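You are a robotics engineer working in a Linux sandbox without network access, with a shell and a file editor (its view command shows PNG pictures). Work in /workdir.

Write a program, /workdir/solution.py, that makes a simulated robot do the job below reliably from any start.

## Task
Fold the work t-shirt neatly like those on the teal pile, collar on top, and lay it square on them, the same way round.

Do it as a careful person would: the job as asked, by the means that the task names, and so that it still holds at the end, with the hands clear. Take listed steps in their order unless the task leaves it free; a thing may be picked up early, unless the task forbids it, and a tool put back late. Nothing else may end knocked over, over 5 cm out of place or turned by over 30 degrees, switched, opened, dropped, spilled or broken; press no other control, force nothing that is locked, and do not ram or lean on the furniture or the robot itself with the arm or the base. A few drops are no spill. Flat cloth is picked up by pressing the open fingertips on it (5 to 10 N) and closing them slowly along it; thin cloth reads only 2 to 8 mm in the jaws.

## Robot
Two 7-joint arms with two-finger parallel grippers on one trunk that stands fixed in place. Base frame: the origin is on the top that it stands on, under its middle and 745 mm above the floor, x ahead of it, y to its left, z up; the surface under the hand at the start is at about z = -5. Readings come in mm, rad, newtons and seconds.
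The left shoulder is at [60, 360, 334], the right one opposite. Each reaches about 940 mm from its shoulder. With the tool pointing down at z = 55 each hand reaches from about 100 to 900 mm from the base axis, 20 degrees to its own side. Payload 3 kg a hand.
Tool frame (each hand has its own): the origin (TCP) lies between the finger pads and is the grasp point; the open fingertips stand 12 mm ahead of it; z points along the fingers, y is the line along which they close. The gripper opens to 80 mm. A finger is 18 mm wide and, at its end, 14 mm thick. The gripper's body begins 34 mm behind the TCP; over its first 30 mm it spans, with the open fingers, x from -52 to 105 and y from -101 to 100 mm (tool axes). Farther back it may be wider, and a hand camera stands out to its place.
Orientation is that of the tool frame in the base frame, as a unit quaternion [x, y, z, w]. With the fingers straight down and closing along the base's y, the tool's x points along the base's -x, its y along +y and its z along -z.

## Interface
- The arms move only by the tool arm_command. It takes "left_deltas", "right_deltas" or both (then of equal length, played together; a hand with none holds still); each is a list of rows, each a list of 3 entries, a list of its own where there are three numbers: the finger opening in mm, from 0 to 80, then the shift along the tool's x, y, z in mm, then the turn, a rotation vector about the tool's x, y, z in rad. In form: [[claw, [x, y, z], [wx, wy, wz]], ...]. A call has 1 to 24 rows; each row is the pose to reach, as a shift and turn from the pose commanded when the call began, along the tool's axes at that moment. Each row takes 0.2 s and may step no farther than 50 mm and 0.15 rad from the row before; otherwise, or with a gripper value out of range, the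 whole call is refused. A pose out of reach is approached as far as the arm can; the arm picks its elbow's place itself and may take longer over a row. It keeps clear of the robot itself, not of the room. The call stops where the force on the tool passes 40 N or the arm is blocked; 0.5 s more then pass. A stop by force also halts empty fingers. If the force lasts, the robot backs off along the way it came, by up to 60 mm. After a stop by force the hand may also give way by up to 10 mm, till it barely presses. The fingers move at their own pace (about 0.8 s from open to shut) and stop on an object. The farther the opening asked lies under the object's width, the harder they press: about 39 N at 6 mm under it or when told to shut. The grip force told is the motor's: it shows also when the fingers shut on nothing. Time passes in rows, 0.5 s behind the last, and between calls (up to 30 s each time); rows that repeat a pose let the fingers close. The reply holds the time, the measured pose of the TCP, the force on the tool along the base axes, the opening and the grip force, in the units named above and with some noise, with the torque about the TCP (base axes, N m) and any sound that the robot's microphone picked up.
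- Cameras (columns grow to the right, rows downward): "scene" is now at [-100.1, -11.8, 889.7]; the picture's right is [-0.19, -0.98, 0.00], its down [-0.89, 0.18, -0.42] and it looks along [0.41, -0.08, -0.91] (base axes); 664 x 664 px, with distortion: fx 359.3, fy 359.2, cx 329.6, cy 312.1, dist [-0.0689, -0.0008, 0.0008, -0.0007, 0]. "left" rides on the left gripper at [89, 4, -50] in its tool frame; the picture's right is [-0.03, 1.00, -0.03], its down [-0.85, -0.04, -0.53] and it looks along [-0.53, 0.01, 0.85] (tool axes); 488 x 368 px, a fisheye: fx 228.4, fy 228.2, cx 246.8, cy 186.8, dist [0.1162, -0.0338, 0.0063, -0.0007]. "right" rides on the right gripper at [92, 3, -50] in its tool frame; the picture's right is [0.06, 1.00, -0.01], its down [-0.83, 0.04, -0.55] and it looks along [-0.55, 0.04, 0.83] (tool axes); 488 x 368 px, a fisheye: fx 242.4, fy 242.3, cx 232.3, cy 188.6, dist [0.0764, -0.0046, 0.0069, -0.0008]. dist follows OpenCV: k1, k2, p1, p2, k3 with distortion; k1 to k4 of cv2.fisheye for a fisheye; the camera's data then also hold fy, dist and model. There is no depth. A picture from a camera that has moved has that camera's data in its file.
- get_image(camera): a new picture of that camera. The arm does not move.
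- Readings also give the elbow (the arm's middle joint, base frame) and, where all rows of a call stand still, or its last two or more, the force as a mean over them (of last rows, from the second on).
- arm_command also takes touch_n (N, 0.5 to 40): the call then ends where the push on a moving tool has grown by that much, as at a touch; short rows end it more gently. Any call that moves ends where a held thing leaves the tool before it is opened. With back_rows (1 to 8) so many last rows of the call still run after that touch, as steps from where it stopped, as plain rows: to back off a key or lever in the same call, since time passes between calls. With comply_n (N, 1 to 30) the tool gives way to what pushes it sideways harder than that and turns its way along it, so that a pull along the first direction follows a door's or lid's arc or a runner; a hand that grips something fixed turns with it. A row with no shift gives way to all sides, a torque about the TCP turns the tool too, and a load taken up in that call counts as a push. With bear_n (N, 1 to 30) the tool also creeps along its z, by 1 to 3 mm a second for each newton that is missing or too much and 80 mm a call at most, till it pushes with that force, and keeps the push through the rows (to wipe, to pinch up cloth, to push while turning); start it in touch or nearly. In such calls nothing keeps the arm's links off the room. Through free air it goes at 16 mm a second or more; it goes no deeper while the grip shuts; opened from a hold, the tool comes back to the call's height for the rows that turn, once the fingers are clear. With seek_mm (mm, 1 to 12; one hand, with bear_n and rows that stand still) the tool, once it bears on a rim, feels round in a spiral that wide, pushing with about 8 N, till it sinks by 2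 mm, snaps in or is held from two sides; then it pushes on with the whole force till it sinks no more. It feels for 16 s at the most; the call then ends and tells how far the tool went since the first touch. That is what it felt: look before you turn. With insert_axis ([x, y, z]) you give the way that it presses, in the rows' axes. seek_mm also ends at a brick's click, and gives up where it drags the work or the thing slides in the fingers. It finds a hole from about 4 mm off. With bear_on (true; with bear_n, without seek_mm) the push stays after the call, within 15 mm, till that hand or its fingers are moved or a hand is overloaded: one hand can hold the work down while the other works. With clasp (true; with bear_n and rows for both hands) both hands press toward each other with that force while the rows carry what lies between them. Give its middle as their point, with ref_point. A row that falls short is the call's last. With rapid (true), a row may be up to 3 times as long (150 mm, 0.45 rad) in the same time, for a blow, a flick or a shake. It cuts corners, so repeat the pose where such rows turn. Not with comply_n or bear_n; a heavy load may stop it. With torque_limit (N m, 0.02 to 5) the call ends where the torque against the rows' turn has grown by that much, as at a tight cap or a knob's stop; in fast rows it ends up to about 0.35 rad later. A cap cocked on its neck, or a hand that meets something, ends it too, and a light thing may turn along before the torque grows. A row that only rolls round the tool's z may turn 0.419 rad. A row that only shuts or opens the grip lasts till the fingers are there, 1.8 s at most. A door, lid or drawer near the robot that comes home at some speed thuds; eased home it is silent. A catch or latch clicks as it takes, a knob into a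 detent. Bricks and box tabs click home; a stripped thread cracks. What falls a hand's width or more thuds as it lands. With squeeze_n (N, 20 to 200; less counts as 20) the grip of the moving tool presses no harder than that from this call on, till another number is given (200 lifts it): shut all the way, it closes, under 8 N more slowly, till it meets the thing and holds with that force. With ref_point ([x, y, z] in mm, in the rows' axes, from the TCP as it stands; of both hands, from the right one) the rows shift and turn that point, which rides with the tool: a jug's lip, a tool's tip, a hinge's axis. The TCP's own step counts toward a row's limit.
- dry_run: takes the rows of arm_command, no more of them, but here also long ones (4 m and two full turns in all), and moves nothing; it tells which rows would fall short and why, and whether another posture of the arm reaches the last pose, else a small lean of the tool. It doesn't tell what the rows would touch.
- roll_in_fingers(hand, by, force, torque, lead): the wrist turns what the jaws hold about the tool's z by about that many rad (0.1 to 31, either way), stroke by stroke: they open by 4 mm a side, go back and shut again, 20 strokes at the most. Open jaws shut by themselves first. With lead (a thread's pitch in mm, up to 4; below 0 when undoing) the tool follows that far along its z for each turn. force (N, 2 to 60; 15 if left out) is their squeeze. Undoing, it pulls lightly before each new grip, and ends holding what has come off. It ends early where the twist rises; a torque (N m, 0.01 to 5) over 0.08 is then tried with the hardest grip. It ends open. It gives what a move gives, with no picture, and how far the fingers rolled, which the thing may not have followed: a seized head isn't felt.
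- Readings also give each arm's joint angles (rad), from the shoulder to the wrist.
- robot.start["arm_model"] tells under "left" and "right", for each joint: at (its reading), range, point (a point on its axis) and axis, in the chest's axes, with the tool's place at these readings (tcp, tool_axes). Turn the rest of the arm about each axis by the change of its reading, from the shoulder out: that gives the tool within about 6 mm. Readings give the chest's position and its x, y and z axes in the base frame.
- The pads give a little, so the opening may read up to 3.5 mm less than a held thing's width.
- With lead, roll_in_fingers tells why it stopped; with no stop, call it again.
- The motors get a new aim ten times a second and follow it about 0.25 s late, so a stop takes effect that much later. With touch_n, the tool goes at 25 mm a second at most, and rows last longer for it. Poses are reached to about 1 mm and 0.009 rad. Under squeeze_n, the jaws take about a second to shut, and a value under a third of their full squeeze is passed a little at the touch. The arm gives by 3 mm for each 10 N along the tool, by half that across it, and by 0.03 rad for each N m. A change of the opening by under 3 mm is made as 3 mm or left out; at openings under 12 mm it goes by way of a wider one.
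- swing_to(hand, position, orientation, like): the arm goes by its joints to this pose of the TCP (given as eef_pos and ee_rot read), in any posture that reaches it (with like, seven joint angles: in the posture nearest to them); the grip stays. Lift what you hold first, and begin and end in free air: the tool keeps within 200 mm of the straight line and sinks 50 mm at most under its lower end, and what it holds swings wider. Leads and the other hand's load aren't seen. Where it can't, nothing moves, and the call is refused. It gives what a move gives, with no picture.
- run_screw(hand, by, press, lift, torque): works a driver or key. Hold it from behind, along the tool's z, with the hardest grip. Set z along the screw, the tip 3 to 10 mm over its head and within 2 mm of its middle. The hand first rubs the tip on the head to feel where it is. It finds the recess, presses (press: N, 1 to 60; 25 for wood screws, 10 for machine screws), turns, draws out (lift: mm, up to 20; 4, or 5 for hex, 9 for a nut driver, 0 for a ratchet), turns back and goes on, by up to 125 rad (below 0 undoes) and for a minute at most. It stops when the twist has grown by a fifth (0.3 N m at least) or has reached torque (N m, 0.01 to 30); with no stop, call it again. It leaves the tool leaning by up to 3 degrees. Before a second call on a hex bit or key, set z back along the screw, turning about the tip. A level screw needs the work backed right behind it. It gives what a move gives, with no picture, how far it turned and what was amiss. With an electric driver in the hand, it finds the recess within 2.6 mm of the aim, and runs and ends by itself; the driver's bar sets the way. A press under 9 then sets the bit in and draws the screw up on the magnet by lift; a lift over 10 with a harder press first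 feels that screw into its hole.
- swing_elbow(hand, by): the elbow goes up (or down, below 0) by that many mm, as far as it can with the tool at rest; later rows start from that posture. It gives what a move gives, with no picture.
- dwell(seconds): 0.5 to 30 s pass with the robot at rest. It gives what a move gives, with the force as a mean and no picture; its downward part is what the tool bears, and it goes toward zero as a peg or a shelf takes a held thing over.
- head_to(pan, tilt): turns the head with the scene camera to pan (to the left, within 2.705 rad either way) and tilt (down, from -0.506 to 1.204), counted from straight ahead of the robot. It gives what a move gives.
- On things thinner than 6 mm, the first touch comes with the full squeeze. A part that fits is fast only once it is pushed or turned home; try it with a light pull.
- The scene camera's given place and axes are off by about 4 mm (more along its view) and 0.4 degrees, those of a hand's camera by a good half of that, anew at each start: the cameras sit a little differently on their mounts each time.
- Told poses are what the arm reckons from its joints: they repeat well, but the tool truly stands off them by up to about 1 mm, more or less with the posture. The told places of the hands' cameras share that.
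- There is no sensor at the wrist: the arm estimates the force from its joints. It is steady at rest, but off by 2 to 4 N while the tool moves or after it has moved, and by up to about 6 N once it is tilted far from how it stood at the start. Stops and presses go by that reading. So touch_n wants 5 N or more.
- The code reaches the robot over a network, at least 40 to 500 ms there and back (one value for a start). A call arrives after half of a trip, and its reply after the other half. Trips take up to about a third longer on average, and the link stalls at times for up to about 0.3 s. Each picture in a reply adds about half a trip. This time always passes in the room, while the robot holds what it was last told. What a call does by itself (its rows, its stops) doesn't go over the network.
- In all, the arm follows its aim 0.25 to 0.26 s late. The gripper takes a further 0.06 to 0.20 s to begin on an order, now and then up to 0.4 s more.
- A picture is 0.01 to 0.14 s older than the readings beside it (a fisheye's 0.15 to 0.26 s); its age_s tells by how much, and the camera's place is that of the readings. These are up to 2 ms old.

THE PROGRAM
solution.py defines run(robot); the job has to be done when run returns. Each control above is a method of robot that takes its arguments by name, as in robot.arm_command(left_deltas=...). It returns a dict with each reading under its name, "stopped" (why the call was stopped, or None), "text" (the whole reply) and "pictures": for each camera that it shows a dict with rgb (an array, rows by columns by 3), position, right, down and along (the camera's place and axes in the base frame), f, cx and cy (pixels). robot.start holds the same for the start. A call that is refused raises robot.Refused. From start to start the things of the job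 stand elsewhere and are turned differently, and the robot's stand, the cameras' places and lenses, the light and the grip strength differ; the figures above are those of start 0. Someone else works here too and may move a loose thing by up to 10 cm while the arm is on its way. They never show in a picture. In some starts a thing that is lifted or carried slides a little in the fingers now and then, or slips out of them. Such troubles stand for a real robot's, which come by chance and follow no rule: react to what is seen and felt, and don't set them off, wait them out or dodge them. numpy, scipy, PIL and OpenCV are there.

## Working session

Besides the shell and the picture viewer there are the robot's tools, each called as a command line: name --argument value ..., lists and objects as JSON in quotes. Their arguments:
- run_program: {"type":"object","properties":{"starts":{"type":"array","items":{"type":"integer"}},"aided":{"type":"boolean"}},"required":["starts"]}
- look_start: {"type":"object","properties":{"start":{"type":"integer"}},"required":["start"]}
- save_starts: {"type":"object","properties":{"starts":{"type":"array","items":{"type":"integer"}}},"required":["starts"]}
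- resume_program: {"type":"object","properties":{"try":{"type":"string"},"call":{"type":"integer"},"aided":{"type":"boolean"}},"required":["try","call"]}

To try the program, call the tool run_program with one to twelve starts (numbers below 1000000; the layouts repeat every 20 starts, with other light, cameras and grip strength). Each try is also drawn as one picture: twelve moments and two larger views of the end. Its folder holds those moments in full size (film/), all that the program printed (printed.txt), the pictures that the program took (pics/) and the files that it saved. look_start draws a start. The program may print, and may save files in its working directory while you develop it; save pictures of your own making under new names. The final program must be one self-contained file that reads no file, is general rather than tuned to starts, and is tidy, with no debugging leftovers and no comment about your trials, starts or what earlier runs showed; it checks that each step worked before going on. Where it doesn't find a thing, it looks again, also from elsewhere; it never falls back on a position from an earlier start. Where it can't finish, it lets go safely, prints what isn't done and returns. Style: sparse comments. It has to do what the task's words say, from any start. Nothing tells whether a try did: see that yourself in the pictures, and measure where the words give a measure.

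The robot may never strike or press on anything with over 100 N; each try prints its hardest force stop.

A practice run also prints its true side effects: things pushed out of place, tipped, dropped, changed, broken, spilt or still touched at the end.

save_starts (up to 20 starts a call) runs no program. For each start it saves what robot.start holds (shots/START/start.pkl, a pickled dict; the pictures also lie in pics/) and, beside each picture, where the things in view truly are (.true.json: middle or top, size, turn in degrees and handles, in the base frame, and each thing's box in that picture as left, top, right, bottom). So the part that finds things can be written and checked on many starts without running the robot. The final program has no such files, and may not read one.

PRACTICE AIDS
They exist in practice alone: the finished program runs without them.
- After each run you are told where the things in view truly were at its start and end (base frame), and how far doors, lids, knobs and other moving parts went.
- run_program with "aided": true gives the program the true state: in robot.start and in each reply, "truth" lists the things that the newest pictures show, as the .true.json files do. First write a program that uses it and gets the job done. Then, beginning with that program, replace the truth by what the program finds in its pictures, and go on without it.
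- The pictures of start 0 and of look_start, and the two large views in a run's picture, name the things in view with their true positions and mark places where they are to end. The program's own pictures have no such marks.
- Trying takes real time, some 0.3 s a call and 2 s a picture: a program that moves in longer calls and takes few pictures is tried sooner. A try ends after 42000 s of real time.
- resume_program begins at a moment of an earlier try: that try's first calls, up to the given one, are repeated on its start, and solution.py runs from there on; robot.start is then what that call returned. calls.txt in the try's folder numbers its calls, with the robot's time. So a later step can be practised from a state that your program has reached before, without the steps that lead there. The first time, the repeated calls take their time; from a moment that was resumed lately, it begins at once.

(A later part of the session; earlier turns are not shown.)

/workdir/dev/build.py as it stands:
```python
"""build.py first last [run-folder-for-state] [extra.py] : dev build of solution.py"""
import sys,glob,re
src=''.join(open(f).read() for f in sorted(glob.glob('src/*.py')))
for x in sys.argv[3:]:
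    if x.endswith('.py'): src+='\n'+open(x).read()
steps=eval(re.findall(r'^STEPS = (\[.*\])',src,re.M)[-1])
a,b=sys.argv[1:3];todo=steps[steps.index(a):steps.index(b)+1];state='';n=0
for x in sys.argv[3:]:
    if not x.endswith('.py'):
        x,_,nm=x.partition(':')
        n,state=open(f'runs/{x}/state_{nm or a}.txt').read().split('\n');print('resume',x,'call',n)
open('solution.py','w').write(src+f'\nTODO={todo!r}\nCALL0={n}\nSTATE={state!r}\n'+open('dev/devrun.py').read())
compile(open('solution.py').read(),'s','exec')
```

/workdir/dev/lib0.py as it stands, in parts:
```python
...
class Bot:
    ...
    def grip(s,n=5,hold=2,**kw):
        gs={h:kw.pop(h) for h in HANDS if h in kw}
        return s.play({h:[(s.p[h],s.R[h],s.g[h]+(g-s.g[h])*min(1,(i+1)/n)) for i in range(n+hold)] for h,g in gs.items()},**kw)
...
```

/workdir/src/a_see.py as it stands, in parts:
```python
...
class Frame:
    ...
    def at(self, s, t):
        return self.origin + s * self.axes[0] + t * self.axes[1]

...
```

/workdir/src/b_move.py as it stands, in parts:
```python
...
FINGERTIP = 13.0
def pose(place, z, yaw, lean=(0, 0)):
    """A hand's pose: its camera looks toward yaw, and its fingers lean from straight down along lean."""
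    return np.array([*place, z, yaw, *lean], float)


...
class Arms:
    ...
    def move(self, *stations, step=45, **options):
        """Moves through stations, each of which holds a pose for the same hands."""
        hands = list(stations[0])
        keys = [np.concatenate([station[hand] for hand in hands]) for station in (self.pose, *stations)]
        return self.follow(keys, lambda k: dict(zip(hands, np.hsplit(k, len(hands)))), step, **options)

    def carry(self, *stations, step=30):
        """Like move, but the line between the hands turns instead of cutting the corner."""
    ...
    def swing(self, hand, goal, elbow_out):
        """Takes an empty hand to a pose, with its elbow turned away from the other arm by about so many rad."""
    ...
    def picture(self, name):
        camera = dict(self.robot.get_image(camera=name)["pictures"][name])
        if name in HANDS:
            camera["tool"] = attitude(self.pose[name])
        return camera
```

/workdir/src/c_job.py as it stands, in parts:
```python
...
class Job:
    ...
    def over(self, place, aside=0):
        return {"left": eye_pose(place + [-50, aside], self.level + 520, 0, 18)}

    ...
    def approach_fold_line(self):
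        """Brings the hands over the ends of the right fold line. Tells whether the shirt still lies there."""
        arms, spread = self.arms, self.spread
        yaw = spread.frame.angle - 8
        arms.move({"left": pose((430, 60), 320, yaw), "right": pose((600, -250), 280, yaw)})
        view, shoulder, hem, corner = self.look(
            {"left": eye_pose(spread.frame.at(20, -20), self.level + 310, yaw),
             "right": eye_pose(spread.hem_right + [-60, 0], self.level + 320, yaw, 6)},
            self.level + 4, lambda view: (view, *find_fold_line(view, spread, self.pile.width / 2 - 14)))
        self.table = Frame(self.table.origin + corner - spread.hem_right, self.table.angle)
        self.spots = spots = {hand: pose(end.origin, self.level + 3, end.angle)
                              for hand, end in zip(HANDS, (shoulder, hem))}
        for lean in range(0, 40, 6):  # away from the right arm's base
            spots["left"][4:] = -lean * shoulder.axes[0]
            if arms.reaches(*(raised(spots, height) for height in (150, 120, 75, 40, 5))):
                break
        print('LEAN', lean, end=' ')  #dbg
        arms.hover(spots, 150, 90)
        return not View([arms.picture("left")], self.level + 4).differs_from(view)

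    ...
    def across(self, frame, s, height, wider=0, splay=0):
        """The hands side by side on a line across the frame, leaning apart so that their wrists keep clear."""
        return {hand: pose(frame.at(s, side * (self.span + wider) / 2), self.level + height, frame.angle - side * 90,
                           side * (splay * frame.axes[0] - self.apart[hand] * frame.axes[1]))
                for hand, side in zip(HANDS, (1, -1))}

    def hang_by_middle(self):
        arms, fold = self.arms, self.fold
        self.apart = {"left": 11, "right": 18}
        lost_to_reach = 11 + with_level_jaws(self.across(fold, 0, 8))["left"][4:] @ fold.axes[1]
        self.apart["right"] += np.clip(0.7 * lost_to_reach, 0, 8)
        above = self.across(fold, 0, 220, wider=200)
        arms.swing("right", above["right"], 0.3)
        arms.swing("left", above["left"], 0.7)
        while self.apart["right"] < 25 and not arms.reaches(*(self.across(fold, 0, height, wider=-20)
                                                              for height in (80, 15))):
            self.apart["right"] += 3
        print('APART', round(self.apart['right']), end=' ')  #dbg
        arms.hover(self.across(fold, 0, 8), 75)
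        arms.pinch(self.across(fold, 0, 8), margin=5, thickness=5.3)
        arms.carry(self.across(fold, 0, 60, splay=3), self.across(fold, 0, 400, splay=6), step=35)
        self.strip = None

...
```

run_program --starts '[42,43,45,46,48,51,52,54,55,59,26,39]' --aided true

```text
start 42: the program ran to its end; ended at 144 s after 68 calls; force stops 0; side effects: none; picture: runs/033_start42/film.png
truly, at the start (base frame, mm): work t-shirt middle [386.0, -30.0, 4.0], its own corners (two of the hem, then the upper outer ends) [[627.0, -246.0, -4.0], [683.0, 213.0, 7.0], [287.0, 292.0, 8.0], [232.0, -376.0, 1.0]], the middle of its top edge [153.0, -37.0, -4.0], 72% lying open; folded work t-shirt middle [478.0, 484.0, 23.0], turned 72.0 degrees; folded work t-shirt middle [477.0, 496.0, 3.0], turned 69.0 degrees
truly, at the end (base frame, mm): work t-shirt middle [498.0, 475.0, 48.0], its own corners (two of the hem, then the upper outer ends) [[360.0, 466.0, 37.0], [393.0, 584.0, 39.0], [456.0, 486.0, 38.0], [428.0, 538.0, 49.0]], the middle of its top edge [325.0, 541.0, 35.0], 28% lying open; folded work t-shirt middle [477.0, 479.0, 23.0], turned 72.0 degrees; folded work t-shirt middle [476.0, 491.0, 3.0], turned 70.0 degrees
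PILE 29.0 348 271 LEAN 0 PINCH 3.9@45 3.9@30 STRIP [(-131, 123), (-127, 133), (-139, 131)] -1 OFF [-0. 30.] OFF [ 5. -9.] APART 18 PINCH 7.5@26 7.2@32 SEEN [-5.  7.] -0.4 BEYOND 21 OFF [  4. -40.] OFF [ 4. -3.] [(86, 0.28)] END 67 143.6 wall 1125

start 43: the program ran to its end; ended at 142 s after 69 calls; force stops 0; side effects: none; picture: runs/033_start43/film.png
truly, at the start (base frame, mm): work t-shirt middle [409.0, -31.0, 4.0], its own corners (two of the hem, then the upper outer ends) [[659.0, -237.0, -4.0], [696.0, 224.0, 7.0], [297.0, 287.0, 8.0], [269.0, -382.0, 1.0]], the middle of its top edge [177.0, -48.0, -4.0], 72% lying open; folded work t-shirt middle [538.0, 483.0, 24.0], turned 85.0 degrees; folded work t-shirt middle [532.0, 491.0, 3.0], turned 83.0 degrees
truly, at the end (base frame, mm): work t-shirt middle [555.0, 478.0, 53.0], its own corners (two of the hem, then the upper outer ends) [[428.0, 423.0, 48.0], [439.0, 537.0, 43.0], [518.0, 490.0, 56.0], [470.0, 507.0, 54.0]], the middle of its top edge [365.0, 500.0, 35.0], 28% lying open; folded work t-shirt middle [538.0, 480.0, 24.0], turned 85.0 degrees; folded work t-shirt middle [532.0, 487.0, 3.0], turned 83.0 degrees
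PILE 23.0 350 271 LEAN 0 PINCH 4.0@31 3.8@39 STRIP [(-133, 118), (-132, 137), (-140, 136)] -6 OFF [ -6. 110.] OFF [ 6. 15.] APART 22 PINCH 7.3@30 5.9@34 SEEN [-2.  1.] -0.5 BEYOND 19 OFF [  2. -95.] OFF [-3. -6.] [(94, 0.28)] END 68 141.5 wall 1166

start 45: the program ran to its end; ended at 164 s after 75 calls; force stops 0; side effects: none; picture: runs/033_start45/film.png
truly, at the start (base frame, mm): work t-shirt middle [425.0, -44.0, 9.0], its own corners (two of the hem, then the upper outer ends) [[667.0, -260.0, 1.0], [722.0, 200.0, 12.0], [326.0, 277.0, 13.0], [272.0, -390.0, 5.0]], the middle of its top edge [192.0, -52.0, 1.0], 72% lying open; folded work t-shirt middle [520.0, 510.0, 28.0], turned 90.0 degrees; folded work t-shirt middle [515.0, 509.0, 8.0], turned 88.0 degrees
truly, at the end (base frame, mm): work t-shirt middle [541.0, 512.0, 54.0], its own corners (two of the hem, then the upper outer ends) [[402.0, 421.0, 52.0], [434.0, 587.0, 46.0], [477.0, 560.0, 47.0], [446.0, 528.0, 51.0]], the middle of its top edge [349.0, 509.0, 40.0], 30% lying open; folded work t-shirt middle [523.0, 505.0, 28.0], turned 90.0 degrees; folded work t-shirt middle [518.0, 505.0, 8.0], turned 87.0 degrees
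PILE 25.0 350 272 LEAN 0 PINCH 3.8@34 4.1@31 STRIP [(-139, 123), (-141, 142), (-133, 139)] -16 OFF [-10. 140.] OFF [ 1. 76.] OFF [  8. -11.] APART 22 PINCH 6.9@30 5.7@29 SEEN [-1. -6.] 0.2 BEYOND 18 OFF [  -3. -152.] OFF [0. 0.] [(88, 0.3)] END 74 164.0 wall 1190

start 46: the program ran to its end; ended at 162 s after 69 calls; force stops 0; side effects: none; picture: runs/033_start46/film.png
truly, at the start (base frame, mm): work t-shirt middle [380.0, -57.0, 8.0], its own corners (two of the hem, then the upper outer ends) [[639.0, -251.0, -1.0], [656.0, 211.0, 11.0], [254.0, 255.0, 11.0], [256.0, -414.0, 4.0]], the middle of its top edge [149.0, -84.0, -1.0], 72% lying open; folded work t-shirt middle [545.0, 485.0, 27.0], turned 73.0 degrees; folded work t-shirt middle [544.0, 499.0, 6.0], turned 70.0 degrees
truly, at the end (base frame, mm): work t-shirt middle [552.0, 480.0, 51.0], its own corners (two of the hem, then the upper outer ends) [[384.0, 423.0, 46.0], [445.0, 581.0, 42.0], [490.0, 508.0, 43.0], [464.0, 490.0, 48.0]], the middle of its top edge [371.0, 532.0, 38.0], 29% lying open; folded work t-shirt middle [543.0, 480.0, 27.0], turned 73.0 degrees; folded work t-shirt middle [542.0, 494.0, 6.0], turned 70.0 degrees
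PILE 28.0 350 272 LEAN 6 PINCH 4.2@37 3.8@38 STRIP [(-131, 127), (-138, 136), (-140, 139)] -2 OFF [-3. 75.] OFF [5. 3.] APART 21 PINCH 5.9@34 6.1@33 SEEN [0. 3.] -0.7 BEYOND 24 OFF [  3. -72.] OFF [-9. -4.] [(82, 0.29)] END 68 161.5 wall 1062

start 48: the program ran to its end; ended at 147 s after 69 calls; force stops 0; side effects: none; picture: runs/033_start48/film.png
truly, at the start (base frame, mm): work t-shirt middle [375.0, -32.0, 2.0], its own corners (two of the hem, then the upper outer ends) [[650.0, -204.0, -6.0], [628.0, 258.0, 5.0], [224.0, 269.0, 6.0], [282.0, -398.0, -1.0]], the middle of its top edge [147.0, -78.0, -6.0], 72% lying open; folded work t-shirt middle [552.0, 496.0, 21.0], turned 85.0 degrees; folded work t-shirt middle [546.0, 503.0, 1.0], turned 82.0 degrees
truly, at the end (base frame, mm): work t-shirt middle [578.0, 493.0, 46.0], its own corners (two of the hem, then the upper outer ends) [[429.0, 425.0, 41.0], [464.0, 561.0, 37.0], [503.0, 533.0, 54.0], [490.0, 506.0, 55.0]], the middle of its top edge [398.0, 501.0, 33.0], 27% lying open; folded work t-shirt middle [555.0, 492.0, 21.0], turned 85.0 degrees; folded work t-shirt middle [551.0, 498.0, 1.0], turned 83.0 degrees
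PILE 29.0 346 269 LEAN 0 PINCH 4.5@22 4.6@15 STRIP [(-130, 120), (-133, 131), (-141, 141)] -3 OFF [ -8. 125.] OFF [ 4. -9.] APART 20 PINCH 7.4@21 8.0@22 SEEN [-6.  7.] -0.7 BEYOND 14 OFF [  -5. -135.] OFF [ 7. -2.] [(82, 0.27)] END 68 146.6 wall 1076

start 51: the program ran to its end; ended at 146 s after 68 calls; force stops 0; side effects: none; picture: runs/033_start51/film.png
truly, at the start (base frame, mm): work t-shirt middle [353.0, 11.0, 7.0], its own corners (two of the hem, then the upper outer ends) [[615.0, -180.0, -1.0], [625.0, 283.0, 10.0], [223.0, 321.0, 11.0], [235.0, -348.0, 4.0]], the middle of its top edge [122.0, -20.0, -1.0], 72% lying open; folded work t-shirt middle [459.0, 531.0, 26.0], turned 85.0 degrees; folded work t-shirt middle [454.0, 540.0, 6.0], turned 83.0 degrees
truly, at the end (base frame, mm): work t-shirt middle [488.0, 525.0, 55.0], its own corners (two of the hem, then the upper outer ends) [[348.0, 464.0, 39.0], [388.0, 625.0, 41.0], [444.0, 510.0, 41.0], [403.0, 551.0, 62.0]], the middle of its top edge [297.0, 538.0, 38.0], 27% lying open; folded work t-shirt middle [462.0, 523.0, 26.0], turned 84.0 degrees; folded work t-shirt middle [457.0, 533.0, 6.0], turned 82.0 degrees
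PILE 35.0 346 270 LEAN 0 PINCH 4.1@26 4.3@28 STRIP [(-135, 121), (-130, 136), (-131, 133)] -7 OFF [-5. 95.] OFF [ 6. 21.] APART 18 PINCH 7.6@25 7.6@28 SEEN [-6. 11.] -0.4 BEYOND 21 OFF [  4. -75.] OFF [ 5. -6.] [(104, 0.27)] END 67 145.3 wall 1188

start 52: the program ran to its end; ended at 164 s after 69 calls; force stops 0; side effects: none; picture: runs/033_start52/film.png
truly, at the start (base frame, mm): work t-shirt middle [378.0, 4.0, 1.0], its own corners (two of the hem, then the upper outer ends) [[642.0, -183.0, -7.0], [647.0, 279.0, 4.0], [244.0, 313.0, 5.0], [264.0, -356.0, -2.0]], the middle of its top edge [148.0, -29.0, -7.0], 72% lying open; folded work t-shirt middle [525.0, 533.0, 21.0], turned 79.0 degrees
truly, at the end (base frame, mm): work t-shirt middle [541.0, 537.0, 48.0], its own corners (two of the hem, then the upper outer ends) [[393.0, 506.0, 41.0], [426.0, 617.0, 35.0], [511.0, 570.0, 49.0], [452.0, 576.0, 55.0]], the middle of its top edge [355.0, 568.0, 32.0], 29% lying open; folded work t-shirt middle [525.0, 533.0, 21.0], turned 79.0 degrees; folded work t-shirt middle [522.0, 548.0, 0.0], turned 77.0 degrees
PILE 27.0 347 270 LEAN 0 PINCH 3.4@38 3.9@38 STRIP [(-136, 128), (-136, 137), (-139, 139)] -7 OFF [ -7. 115.] OFF [ 7. -2.] APART 23 PINCH 7.0@31 7.8@30 SEEN [-2.  6.] -0.4 BEYOND 20 OFF [   0. -118.] OFF [-5.  5.] [(86, 0.29)] END 68 163.5 wall 1162

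start 54: the program ran to its end; ended at 175 s after 80 calls; force stops 0; side effects: none; picture: runs/033_start54/film.png
truly, at the start (base frame, mm): work t-shirt middle [399.0, 30.0, 10.0], its own corners (two of the hem, then the upper outer ends) [[683.0, -124.0, 2.0], [632.0, 335.0, 13.0], [229.0, 320.0, 14.0], [329.0, -342.0, 7.0]], the middle of its top edge [174.0, -31.0, 2.0], 72% lying open
truly, at the end (base frame, mm): work t-shirt middle [380.0, 590.0, 56.0], its own corners (two of the hem, then the upper outer ends) [[256.0, 483.0, 50.0], [242.0, 625.0, 50.0], [324.0, 600.0, 53.0], [289.0, 608.0, 67.0]], the middle of its top edge [201.0, 540.0, 41.0], 28% lying open; folded work t-shirt middle [354.0, 574.0, 29.0], turned 102.0 degrees; folded work t-shirt middle [349.0, 577.0, 9.0], turned 99.0 degrees
PILE 38.0 348 271 LEAN 0 PINCH 4.2@23 4.4@23 STRIP [(-135, 123), (-133, 131), (-136, 135)] -9 OFF [ -3. 160.] OFF [ 4. 97.] OFF [10. 28.] OFF [13.  3.] APART 18 PINCH 7.8@22 8.6@23 SEEN [-3.  7.] -0.6 BEYOND 20 OFF [  11. -157.] OFF [8. 5.] [(109, 0.28)] END 79 175.1 wall 1205

start 55: the program ran to its end; ended at 154 s after 69 calls; force stops 0; side effects: none; picture: runs/033_start55/film.png
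truly, at the start (base frame, mm): work t-shirt middle [426.0, 2.0, 4.0], its own corners (two of the hem, then the upper outer ends) [[728.0, -116.0, -4.0], [620.0, 334.0, 7.0], [222.0, 269.0, 8.0], [403.0, -376.0, 1.0]], the middle of its top edge [211.0, -86.0, -4.0], 72% lying open
truly, at the end (base frame, mm): work t-shirt middle [336.0, 538.0, 46.0], its own corners (two of the hem, then the upper outer ends) [[224.0, 422.0, 40.0], [199.0, 592.0, 41.0], [258.0, 525.0, 38.0], [250.0, 529.0, 49.0]], the middle of its top edge [154.0, 498.0, 35.0], 30% lying open; folded work t-shirt middle [319.0, 528.0, 24.0], turned 100.0 degrees; folded work t-shirt middle [312.0, 540.0, 3.0], turned 97.0 degrees
PILE 25.0 352 273 LEAN 0 PINCH 4.2@27 4.0@27 STRIP [(-134, 131), (-138, 141), (-144, 142)] -13 OFF [ 0. 90.] OFF [ 5. -5.] APART 18 PINCH 7.6@21 6.7@19 SEEN [2. 1.] -0.3 BEYOND 20 OFF [  5. -95.] OFF [0. 2.] [(86, 0.3)] END 68 153.7 wall 1062

start 59: the program ran to its end; ended at 29 s after 24 calls; force stops 0; side effects: staff tee is still touched; picture: runs/033_start59/film.png
truly, at the start (base frame, mm): work t-shirt middle [419.0, 41.0, 3.0], its own corners (two of the hem, then the upper outer ends) [[712.0, -97.0, -5.0], [635.0, 359.0, 6.0], [233.0, 321.0, 7.0], [370.0, -334.0, 0.0]], the middle of its top edge [198.0, -33.0, -5.0], 72% lying open; folded work t-shirt middle [406.0, 602.0, 23.0], turned 103.0 degrees; folded work t-shirt middle [402.0, 602.0, 2.0], turned 101.0 degrees
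truly, at the end (base frame, mm): work t-shirt middle [441.0, 20.0, 17.0], its own corners (two of the hem, then the upper outer ends) [[766.0, -17.0, 64.0], [693.0, 204.0, -95.0], [224.0, 304.0, 10.0], [285.0, -275.0, -2.0]], the middle of its top edge [202.0, -54.0, 35.0], 71% lying open
PILE 27.0 350 273 LEAN 12 PINCH 4.0@26 4.0@28   NOTE 23 left : row 5 (row 5: the arm would meet the other arm; short by 28.0 mm and 0.035 rad)
AT [[255.0, -117.0, 116.0, 8.0, -2.0, -0.0], [719.0, -41.0, 141.0, 8.0, 0.0, -0.0]]
EXC hang_by_fold_line an arm cannot reach its place
[(162, 0.71)] END 23 29.0 wall 188

start 26: the program ran to its end; ended at 155 s after 72 calls; force stops 0; side effects: none; picture: runs/033_start26/film.png
truly, at the start (base frame, mm): work t-shirt middle [380.0, -57.0, 8.0], its own corners (two of the hem, then the upper outer ends) [[639.0, -251.0, -1.0], [656.0, 211.0, 11.0], [254.0, 255.0, 11.0], [256.0, -414.0, 4.0]], the middle of its top edge [149.0, -84.0, -1.0], 72% lying open; folded work t-shirt middle [545.0, 485.0, 27.0], turned 73.0 degrees; folded work t-shirt middle [544.0, 499.0, 6.0], turned 70.0 degrees
truly, at the end (base frame, mm): work t-shirt middle [560.0, 473.0, 52.0], its own corners (two of the hem, then the upper outer ends) [[427.0, 444.0, 41.0], [466.0, 576.0, 41.0], [512.0, 516.0, 60.0], [476.0, 521.0, 67.0]], the middle of its top edge [377.0, 514.0, 38.0], 29% lying open; folded work t-shirt middle [544.0, 478.0, 27.0], turned 73.0 degrees; folded work t-shirt middle [542.0, 492.0, 6.0], turned 70.0 degrees
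PILE 32.0 347 270 LEAN 12 PINCH 3.7@41 4.1@27 STRIP [(-133, 130), (-139, 140), (-137, 139)] -7 OFF [-2. 70.] OFF [ 7. -1.] APART 21 PINCH 7.0@29 7.0@25 SEEN [-2. 11.] -0.5 BEYOND 17 OFF [  5. -71.] OFF [-3. -7.] [(84, 0.29)] END 71 154.1 wall 1200

start 39: the program ran to its end; ended at 147 s after 69 calls; force stops 0; side effects: none; picture: runs/033_start39/film.png
truly, at the start (base frame, mm): work t-shirt middle [419.0, 41.0, 3.0], its own corners (two of the hem, then the upper outer ends) [[712.0, -97.0, -5.0], [635.0, 359.0, 6.0], [233.0, 321.0, 7.0], [370.0, -334.0, 0.0]], the middle of its top edge [198.0, -33.0, -5.0], 72% lying open; folded work t-shirt middle [407.0, 602.0, 23.0], turned 103.0 degrees; folded work t-shirt middle [402.0, 602.0, 2.0], turned 101.0 degrees
truly, at the end (base frame, mm): work t-shirt middle [423.0, 607.0, 47.0], its own corners (two of the hem, then the upper outer ends) [[309.0, 487.0, 39.0], [273.0, 652.0, 37.0], [358.0, 616.0, 54.0], [331.0, 575.0, 53.0]], the middle of its top edge [240.0, 583.0, 34.0], 30% lying open; folded work t-shirt middle [410.0, 600.0, 23.0], turned 102.0 degrees; folded work t-shirt middle [405.0, 601.0, 2.0], turned 100.0 degrees
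PILE 26.0 347 270 LEAN 0 PINCH 4.2@33 4.2@33 STRIP [(-127, 126), (-139, 144), (-137, 142)] -3 OFF [-19. 194.] OFF [ 3. -8.] APART 18 PINCH 6.8@30 5.9@32 SEEN [-6.  8.] -0.3 BEYOND 17 OFF [ -17. -202.] OFF [ 0. -2.] [(86, 0.3)] END 68 147.0 wall 1104
```

```bash
cd /workdir && RES=1.5 python dev/ev.py 6 033; grep -v pic runs/033_start59/log.txt | sed 's/F\[[^]]*\]//g; s/ o[0-9.]* g[0-9.]*//g' | cut -c1-200 | sed -n '3,14p'; tail -2 runs/033_start59/log.txt | tail -1; for s in 45 54; do grep -A12 '^\[draw_pile' runs/033_start$s/log.txt | grep stopped | cut -d'|' -f1,2 | cut -c1-220; done
```

```text
033_start26 tips [[-9, -92], [-17, 59]] end [355, 358, 353] sides [(-149, 144), (-144, 142), (-130, 139)]
033_start39 tips [[-15, -60], [-10, 88]] end [349, 356, 351] sides [(-142, 148), (-148, 144), (-145, 136)]
033_start42 tips [[-15, -65], [-6, 87]] end [362, 366, 366] sides [(-143, 147), (-134, 142), (-134, 131)]
033_start43 tips [[-16, -71], [-13, 77]] end [361, 361, 350] sides [(-147, 135), (-139, 134), (-130, 138)]
033_start45 tips [[-14, -77], [-15, 69]] end [354, 360, 357] sides [(-151, 144), (-140, 144), (-134, 135)]
033_start46 tips [[-16, -76], [-22, 66]] end [352, 353, 345] sides [(-149, 142), (-144, 141), (-131, 138)]
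033_start48 tips [[-5, -74], [-8, 64]] end [356, 359, 360] sides [(-141, 137), (-134, 130), (-129, 135)]
033_start51 tips [[-10, -82], [-11, 72]] end [362, 362, 364] sides [(-147, 137), (-134, 140), (-128, 139)]
033_start52 tips [[-15, -81], [-20, 75]] end [351, 355, 357] sides [(-146, 144), (-135, 143), (-133, 135)]
033_start54 tips [[3, -86], [-7, 68]] end [370, 367, 368] sides [(-150, 148), (-136, 147), (-130, 144)]
033_start55 tips [[-7, -84], [-14, 68]] end [361, 363, 359] sides [(-156, 149), (-143, 149), (-130, 142)]
2 arm  t 2.4  | l [467.4, 448.0, 439.4]  q[-0.2, -0.2, 0.0, 2.0, -0.1, 1.7, -0.2] | r [533.7, -99.0, 281.6]  q[1.1, 0.0, -0.6, 2.2, 0.0, 0.9, 0.5]
4 arm  t 4.4  | l [467.3, 618.5, 439.9]  q[-0.3, -0.1, -0.1, 1.8, -0.2, 1.7, -0.5] | r [533.8, -98.8, 281.7]  q[1.1, 0.0, -0.6, 2.2, 0.0, 0.9, 0.5]
6 arm  t 6.0  | l [429.9, 602.7, 439.6]  q[-0.3, -0.2, -0.1, 2.0, -0.2, 1.6, -0.5] | r [533.6, -98.8, 281.6]  q[1.1, 0.0, -0.6, 2.2, 0.0, 0.9, 0.5]
[pinch_fold_line @7 t6]
8 arm  t 9.8  | l [429.9, 59.3, 319.7]  q[0.0, -0.2, 0.6, 2.3, 0.2, 1.0, 0.7] | r [600.1, -250.1, 279.6]  q[0.9, 0.1, -0.7, 2.1, 0.1, 0.9, -0.0]
9 arm  t 12.0  | l [278.3, -34.6, 231.9]  q[0.2, -0.1, 0.8, 2.4, 0.4, 1.0, 0.9] | r [744.9, -71.2, 255.3]  q[0.7, 0.9, -0.5, 1.0, 0.4, 1.4, 0.1]
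12 dry left hand would fall short: row 1 (row 1: the arm would meet the other arm; short by 96.0 mm and 0.175 rad; another posture of the arm reaches the las
13 dry left hand would fall short: row 1 (row 1: the arm would meet the other arm; short by 88.0 mm and 0.105 rad; another posture of the arm reaches the las
14 dry every row is in reach
15 arm  t 16.2  | l [242.1, -151.9, 87.8]  q[0.5, 0.6, 0.7, 2.2, -0.3, 0.6, 1.5] | r [655.9, 1.6, 88.3]  q[0.9, 0.8, -0.5, 1.6, 0.5, 0.8, 0.1]
17 arm  t 17.7  | l [241.5, -151.9, 37.4]  q[0.5, 0.7, 0.6, 2.2, -0.3, 0.5, 1.5] | r [655.4, 1.7, 37.1]  q[0.9, 0.9, -0.4, 1.5, 0.5, 0.8, 0.1]
18 arm  t 18.6  | l [241.9, -151.6, 24.5]  q[0.6, 0.7, 0.6, 2.2, -0.3, 0.5, 1.5] | r [655.2, 1.3, 25.4]  q[0.9, 0.9, -0.4, 1.5, 0.5, 0.8, 0.1]
[0.538, 0.344, 0.609, 2.334, -0.298, 0.555, 1.522] [0.785, 0.841, -0.456, 1.384, 0.396, 1.005, 0.105]
38 arm  t 67.9 stopped in row 8 (left hand): the force on the tool changed  | l [529.5, 605.3, 25.2] F[-0.7, 1.6, -1.9] o76.2 g0.0 q[0.1, 0.8, -0.8, 2.0, 1.0, 1.2, 0.2] 
37 arm  t 64.2 stopped in row 7 (left hand): the force on the tool changed  | l [335.5, 672.8, 25.7] F[1.1, 0.3, 1.4] o75.8 g0.0 q[-0.2, 0.6, -0.7, 2.3, 0.9, 1.0, 0.1] 
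43 arm  t 82.6 stopped in row 8 (left hand): the force on the tool changed  | l [348.3, 606.6, 23.5] F[0.0, -0.6, -0.2] o75.8 g0.1 q[-0.0, 0.5, -0.7, 2.5, 1.0, 0.9, 0.1] 
```

View /workdir/pics/t.png

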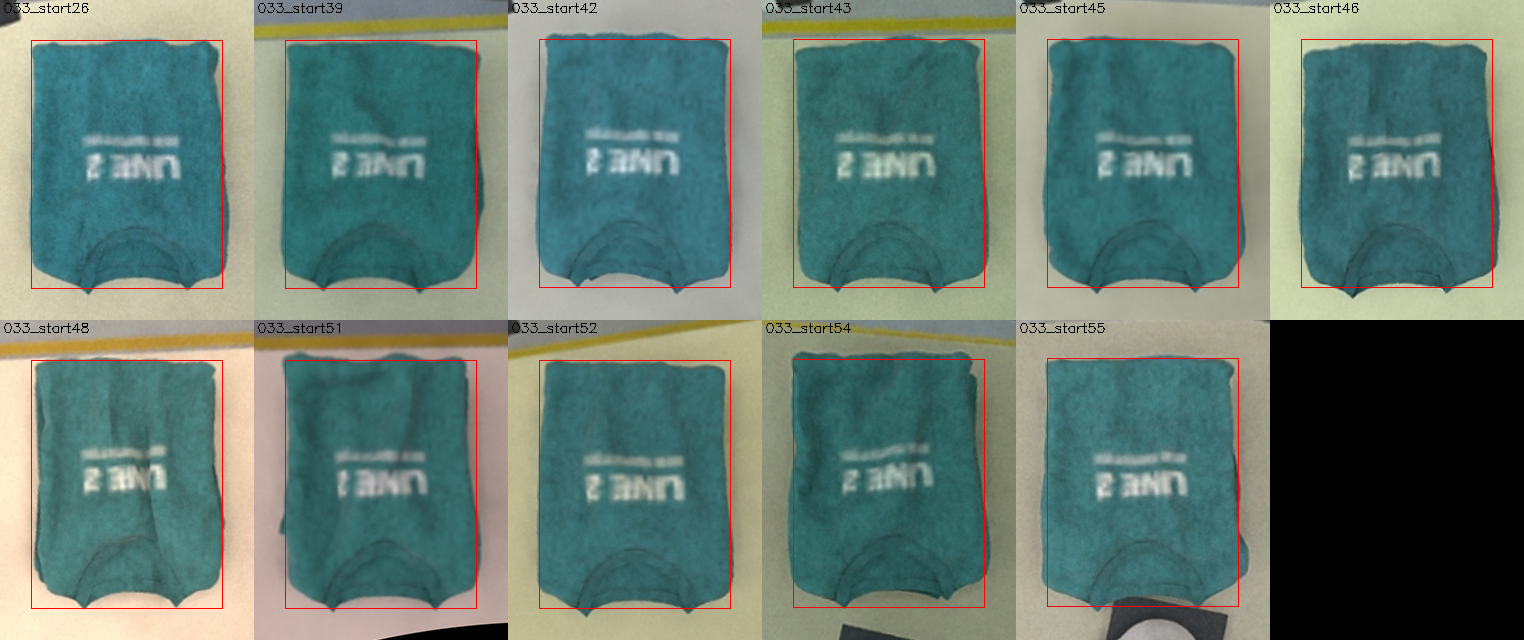

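```bash
cd /workdir && python - <<'E'
import cv2,glob,numpy as np
ims=[]
for s in (26,42,48,51,54,55):
    f=sorted(glob.glob(f'runs/033_start{s}/pics/*left.png'))[-2];im=cv2.imread(f)[:290];cv2.putText(im,str(s),(5,20),0,.7,(0,0,255));ims.append(im)
cv2.imwrite('pics/t.png',np.vstack([np.hstack(ims[:3]),np.hstack(ims[3:])]))
E
```

```text
(no output)
```

View /workdir/pics/t.png

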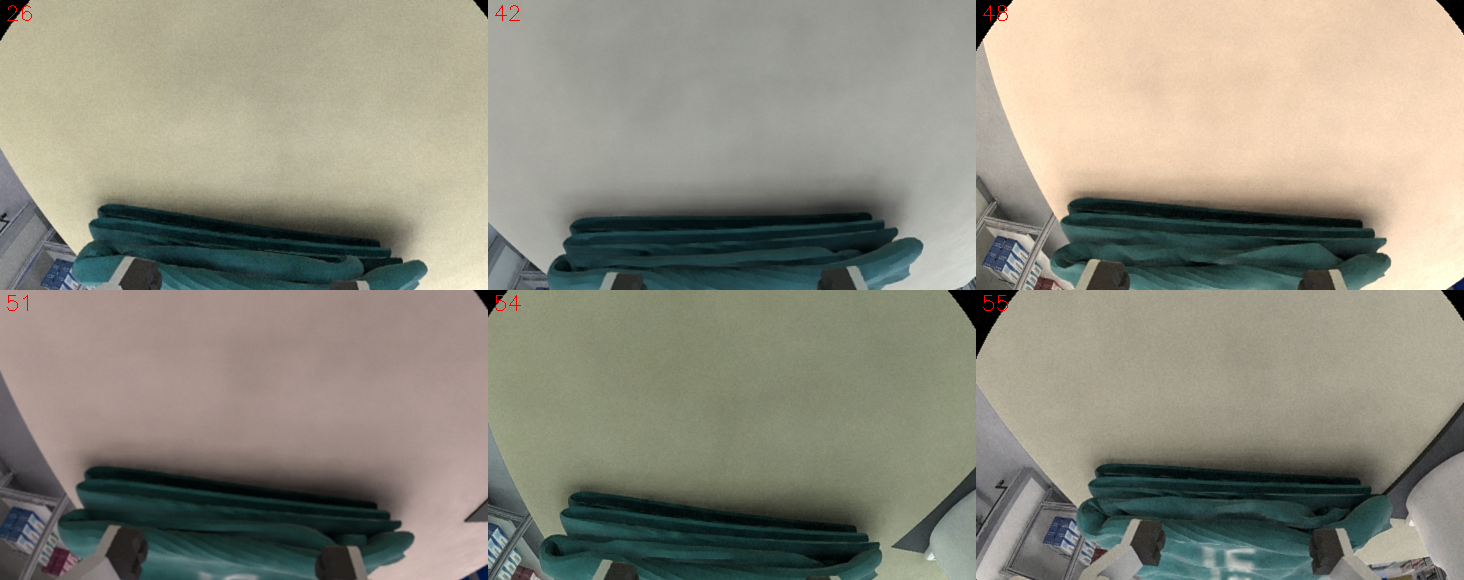

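```bash
cd /workdir && cat > dev/x_smooth.py <<'E'
def smooth(self):
    pile,arms=self.pile,self.arms;top=self.pile_top-10;f=pile.frame
    def show():
        arms.move({'left':pose(f.at(pile.length-40,-130),top+150,f.angle+90,15*f.axes[1])});arms.picture('left')
        arms.move(self.over(pile.middle))
        print([(round(t['top_z']-self.level)) for t in self.robot.get_image(camera='left')['truth'] if 'lies_open' in t],end=' ')
    show();arms.grip['left']=50.
    for t in (65,-65):
        st=[{"left": pose(f.at(pile.length + s, t), top + FINGERTIP + height, f.angle)} for s, height in ((-120, 90), (-95, 42), (0, 30), (20,80))]
        arms.move(st[0]);arms.move(*st[1:],step=15)
    show()
Job.smooth=smooth
STEPS = ["smooth"]
E
python dev/build.py smooth smooth 033_start54:check_packet dev/x_smooth.py
```

```text
resume 033_start54 call 68
```

resume_program --try "033_start54" --call 68 --aided true

```text
start 54: the program ran to its end; ended at 173 s after 13 calls; force stops 0; side effects: staff pile was pushed out of place; picture: runs/034_start54/film.png
truly, at the start (base frame, mm): work t-shirt middle [399.0, 30.0, 10.0], its own corners (two of the hem, then the upper outer ends) [[683.0, -124.0, 2.0], [632.0, 335.0, 13.0], [229.0, 320.0, 14.0], [329.0, -342.0, 7.0]], the middle of its top edge [174.0, -31.0, 2.0], 72% lying open
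truly, at the end (base frame, mm): work t-shirt middle [420.0, 439.0, 55.0], its own corners (two of the hem, then the upper outer ends) [[298.0, 329.0, 50.0], [280.0, 470.0, 50.0], [362.0, 447.0, 53.0], [327.0, 454.0, 66.0]], the middle of its top edge [241.0, 384.0, 41.0], 28% lying open; folded work t-shirt middle [393.0, 425.0, 29.0], turned 103.0 degrees; folded work t-shirt middle [388.0, 427.0, 9.0], turned 100.0 degrees
[109] [95] [(95, 0.28)] END 80 172.6 wall 111
```

```bash
cd /workdir && cat > /tmp/v.py <<'E'
import cv2,glob,numpy as np,sys
f=sorted(glob.glob(f'runs/{sys.argv[1]}/pics/*left.png'))[-5:-1];ims=[cv2.imread(x)[::-1,::-1] for x in f]
for i in (1,3): ims[i]=cv2.resize(ims[i][130:330,110:376],(488,368))
cv2.imwrite('pics/t.png',np.vstack([np.hstack(ims[:2]),np.hstack(ims[2:])]))
E
python /tmp/v.py 034_start54
```

```text
(no output)
```

View /workdir/pics/t.png

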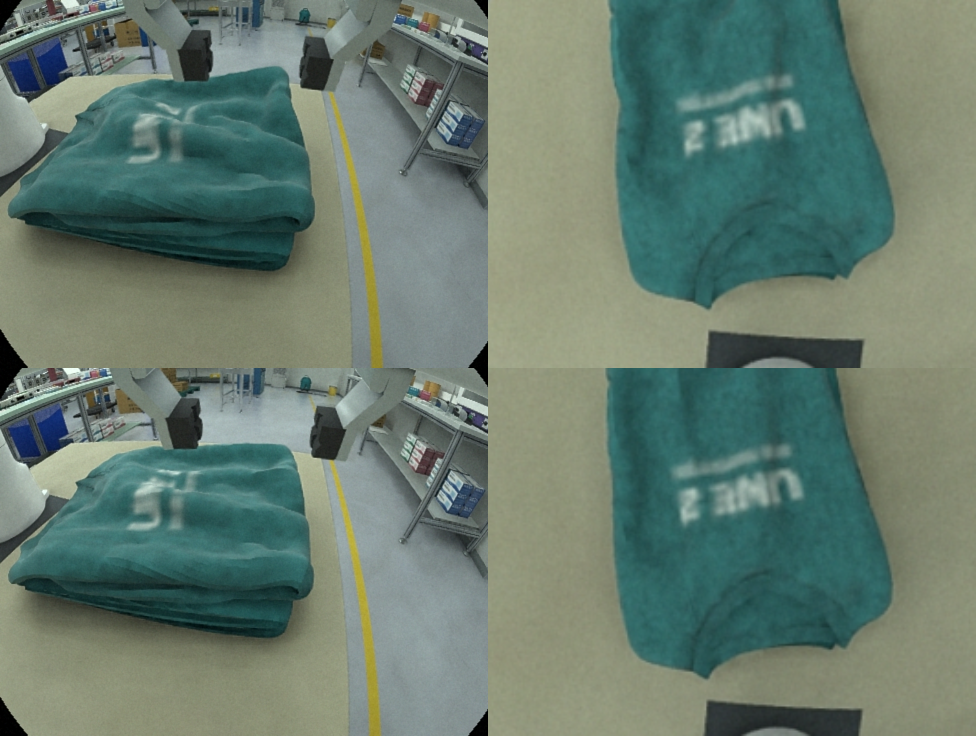

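```bash
cd /workdir && python - <<'E'
s=open('src/c_job.py').read()
s=s.replace('''        arms.carry(self.across(fold, 0, 60, splay=3)''','''        self.span += 9  # taut, so that the front hangs flat
        arms.carry(self.across(fold, 0, 60, splay=3)''')
s=s.replace('''        arms.move({"left": pose((430, 60), 320, yaw), "right": pose((600, -250), 280, yaw)})
''','''        arms.swing("right", pose((600, -250), 280, yaw), 0.15)
        arms.move({"left": pose((430, 60), 320, yaw)})
''')
open('src/c_job.py','w').write(s)
s=open('dev/x_smooth.py').read().replace('["smooth"]','["hang_by_middle","lay_on_pile","smooth"]').replace('(-95, 42), (0, 30)','(-85, 36), (0, 20)')
open('dev/x_smooth.py','w').write(s)
E
sed -i 's/130:330,110:376/60:300,85:403/' /tmp/v.py; python dev/build.py hang_by_middle smooth 033_start48 dev/x_smooth.py
```

```text
resume 033_start48 call 41
```

resume_program --try "033_start48" --call 41 --aided true

```text
start 48: the program ran to its end; ended at 144 s after 29 calls; force stops 0; side effects: staff pile was pushed out of place; picture: runs/035_start48/film.png
truly, at the start (base frame, mm): work t-shirt middle [375.0, -32.0, 2.0], its own corners (two of the hem, then the upper outer ends) [[650.0, -204.0, -6.0], [628.0, 258.0, 5.0], [224.0, 269.0, 6.0], [282.0, -398.0, -1.0]], the middle of its top edge [147.0, -78.0, -6.0], 72% lying open; folded work t-shirt middle [552.0, 496.0, 21.0], turned 85.0 degrees; folded work t-shirt middle [546.0, 503.0, 1.0], turned 82.0 degrees
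truly, at the end (base frame, mm): work t-shirt middle [551.0, 359.0, 45.0], its own corners (two of the hem, then the upper outer ends) [[404.0, 300.0, 43.0], [429.0, 459.0, 35.0], [467.0, 395.0, 45.0], [458.0, 360.0, 64.0]], the middle of its top edge [369.0, 373.0, 33.0], 29% lying open; folded work t-shirt middle [534.0, 362.0, 21.0], turned 80.0 degrees; folded work t-shirt middle [531.0, 375.0, 1.0], turned 78.0 degrees
APART 20 PINCH 7.2@14 8.0@15 SEEN [-5.  6.] -0.7 [83] [81] [(81, 0.29)] END 69 143.5 wall 337
```

```bash
cd /workdir && ls runs | tail -2; python /tmp/v.py $(ls runs | tail -1)
```

```text
034_start54
035_start48
```

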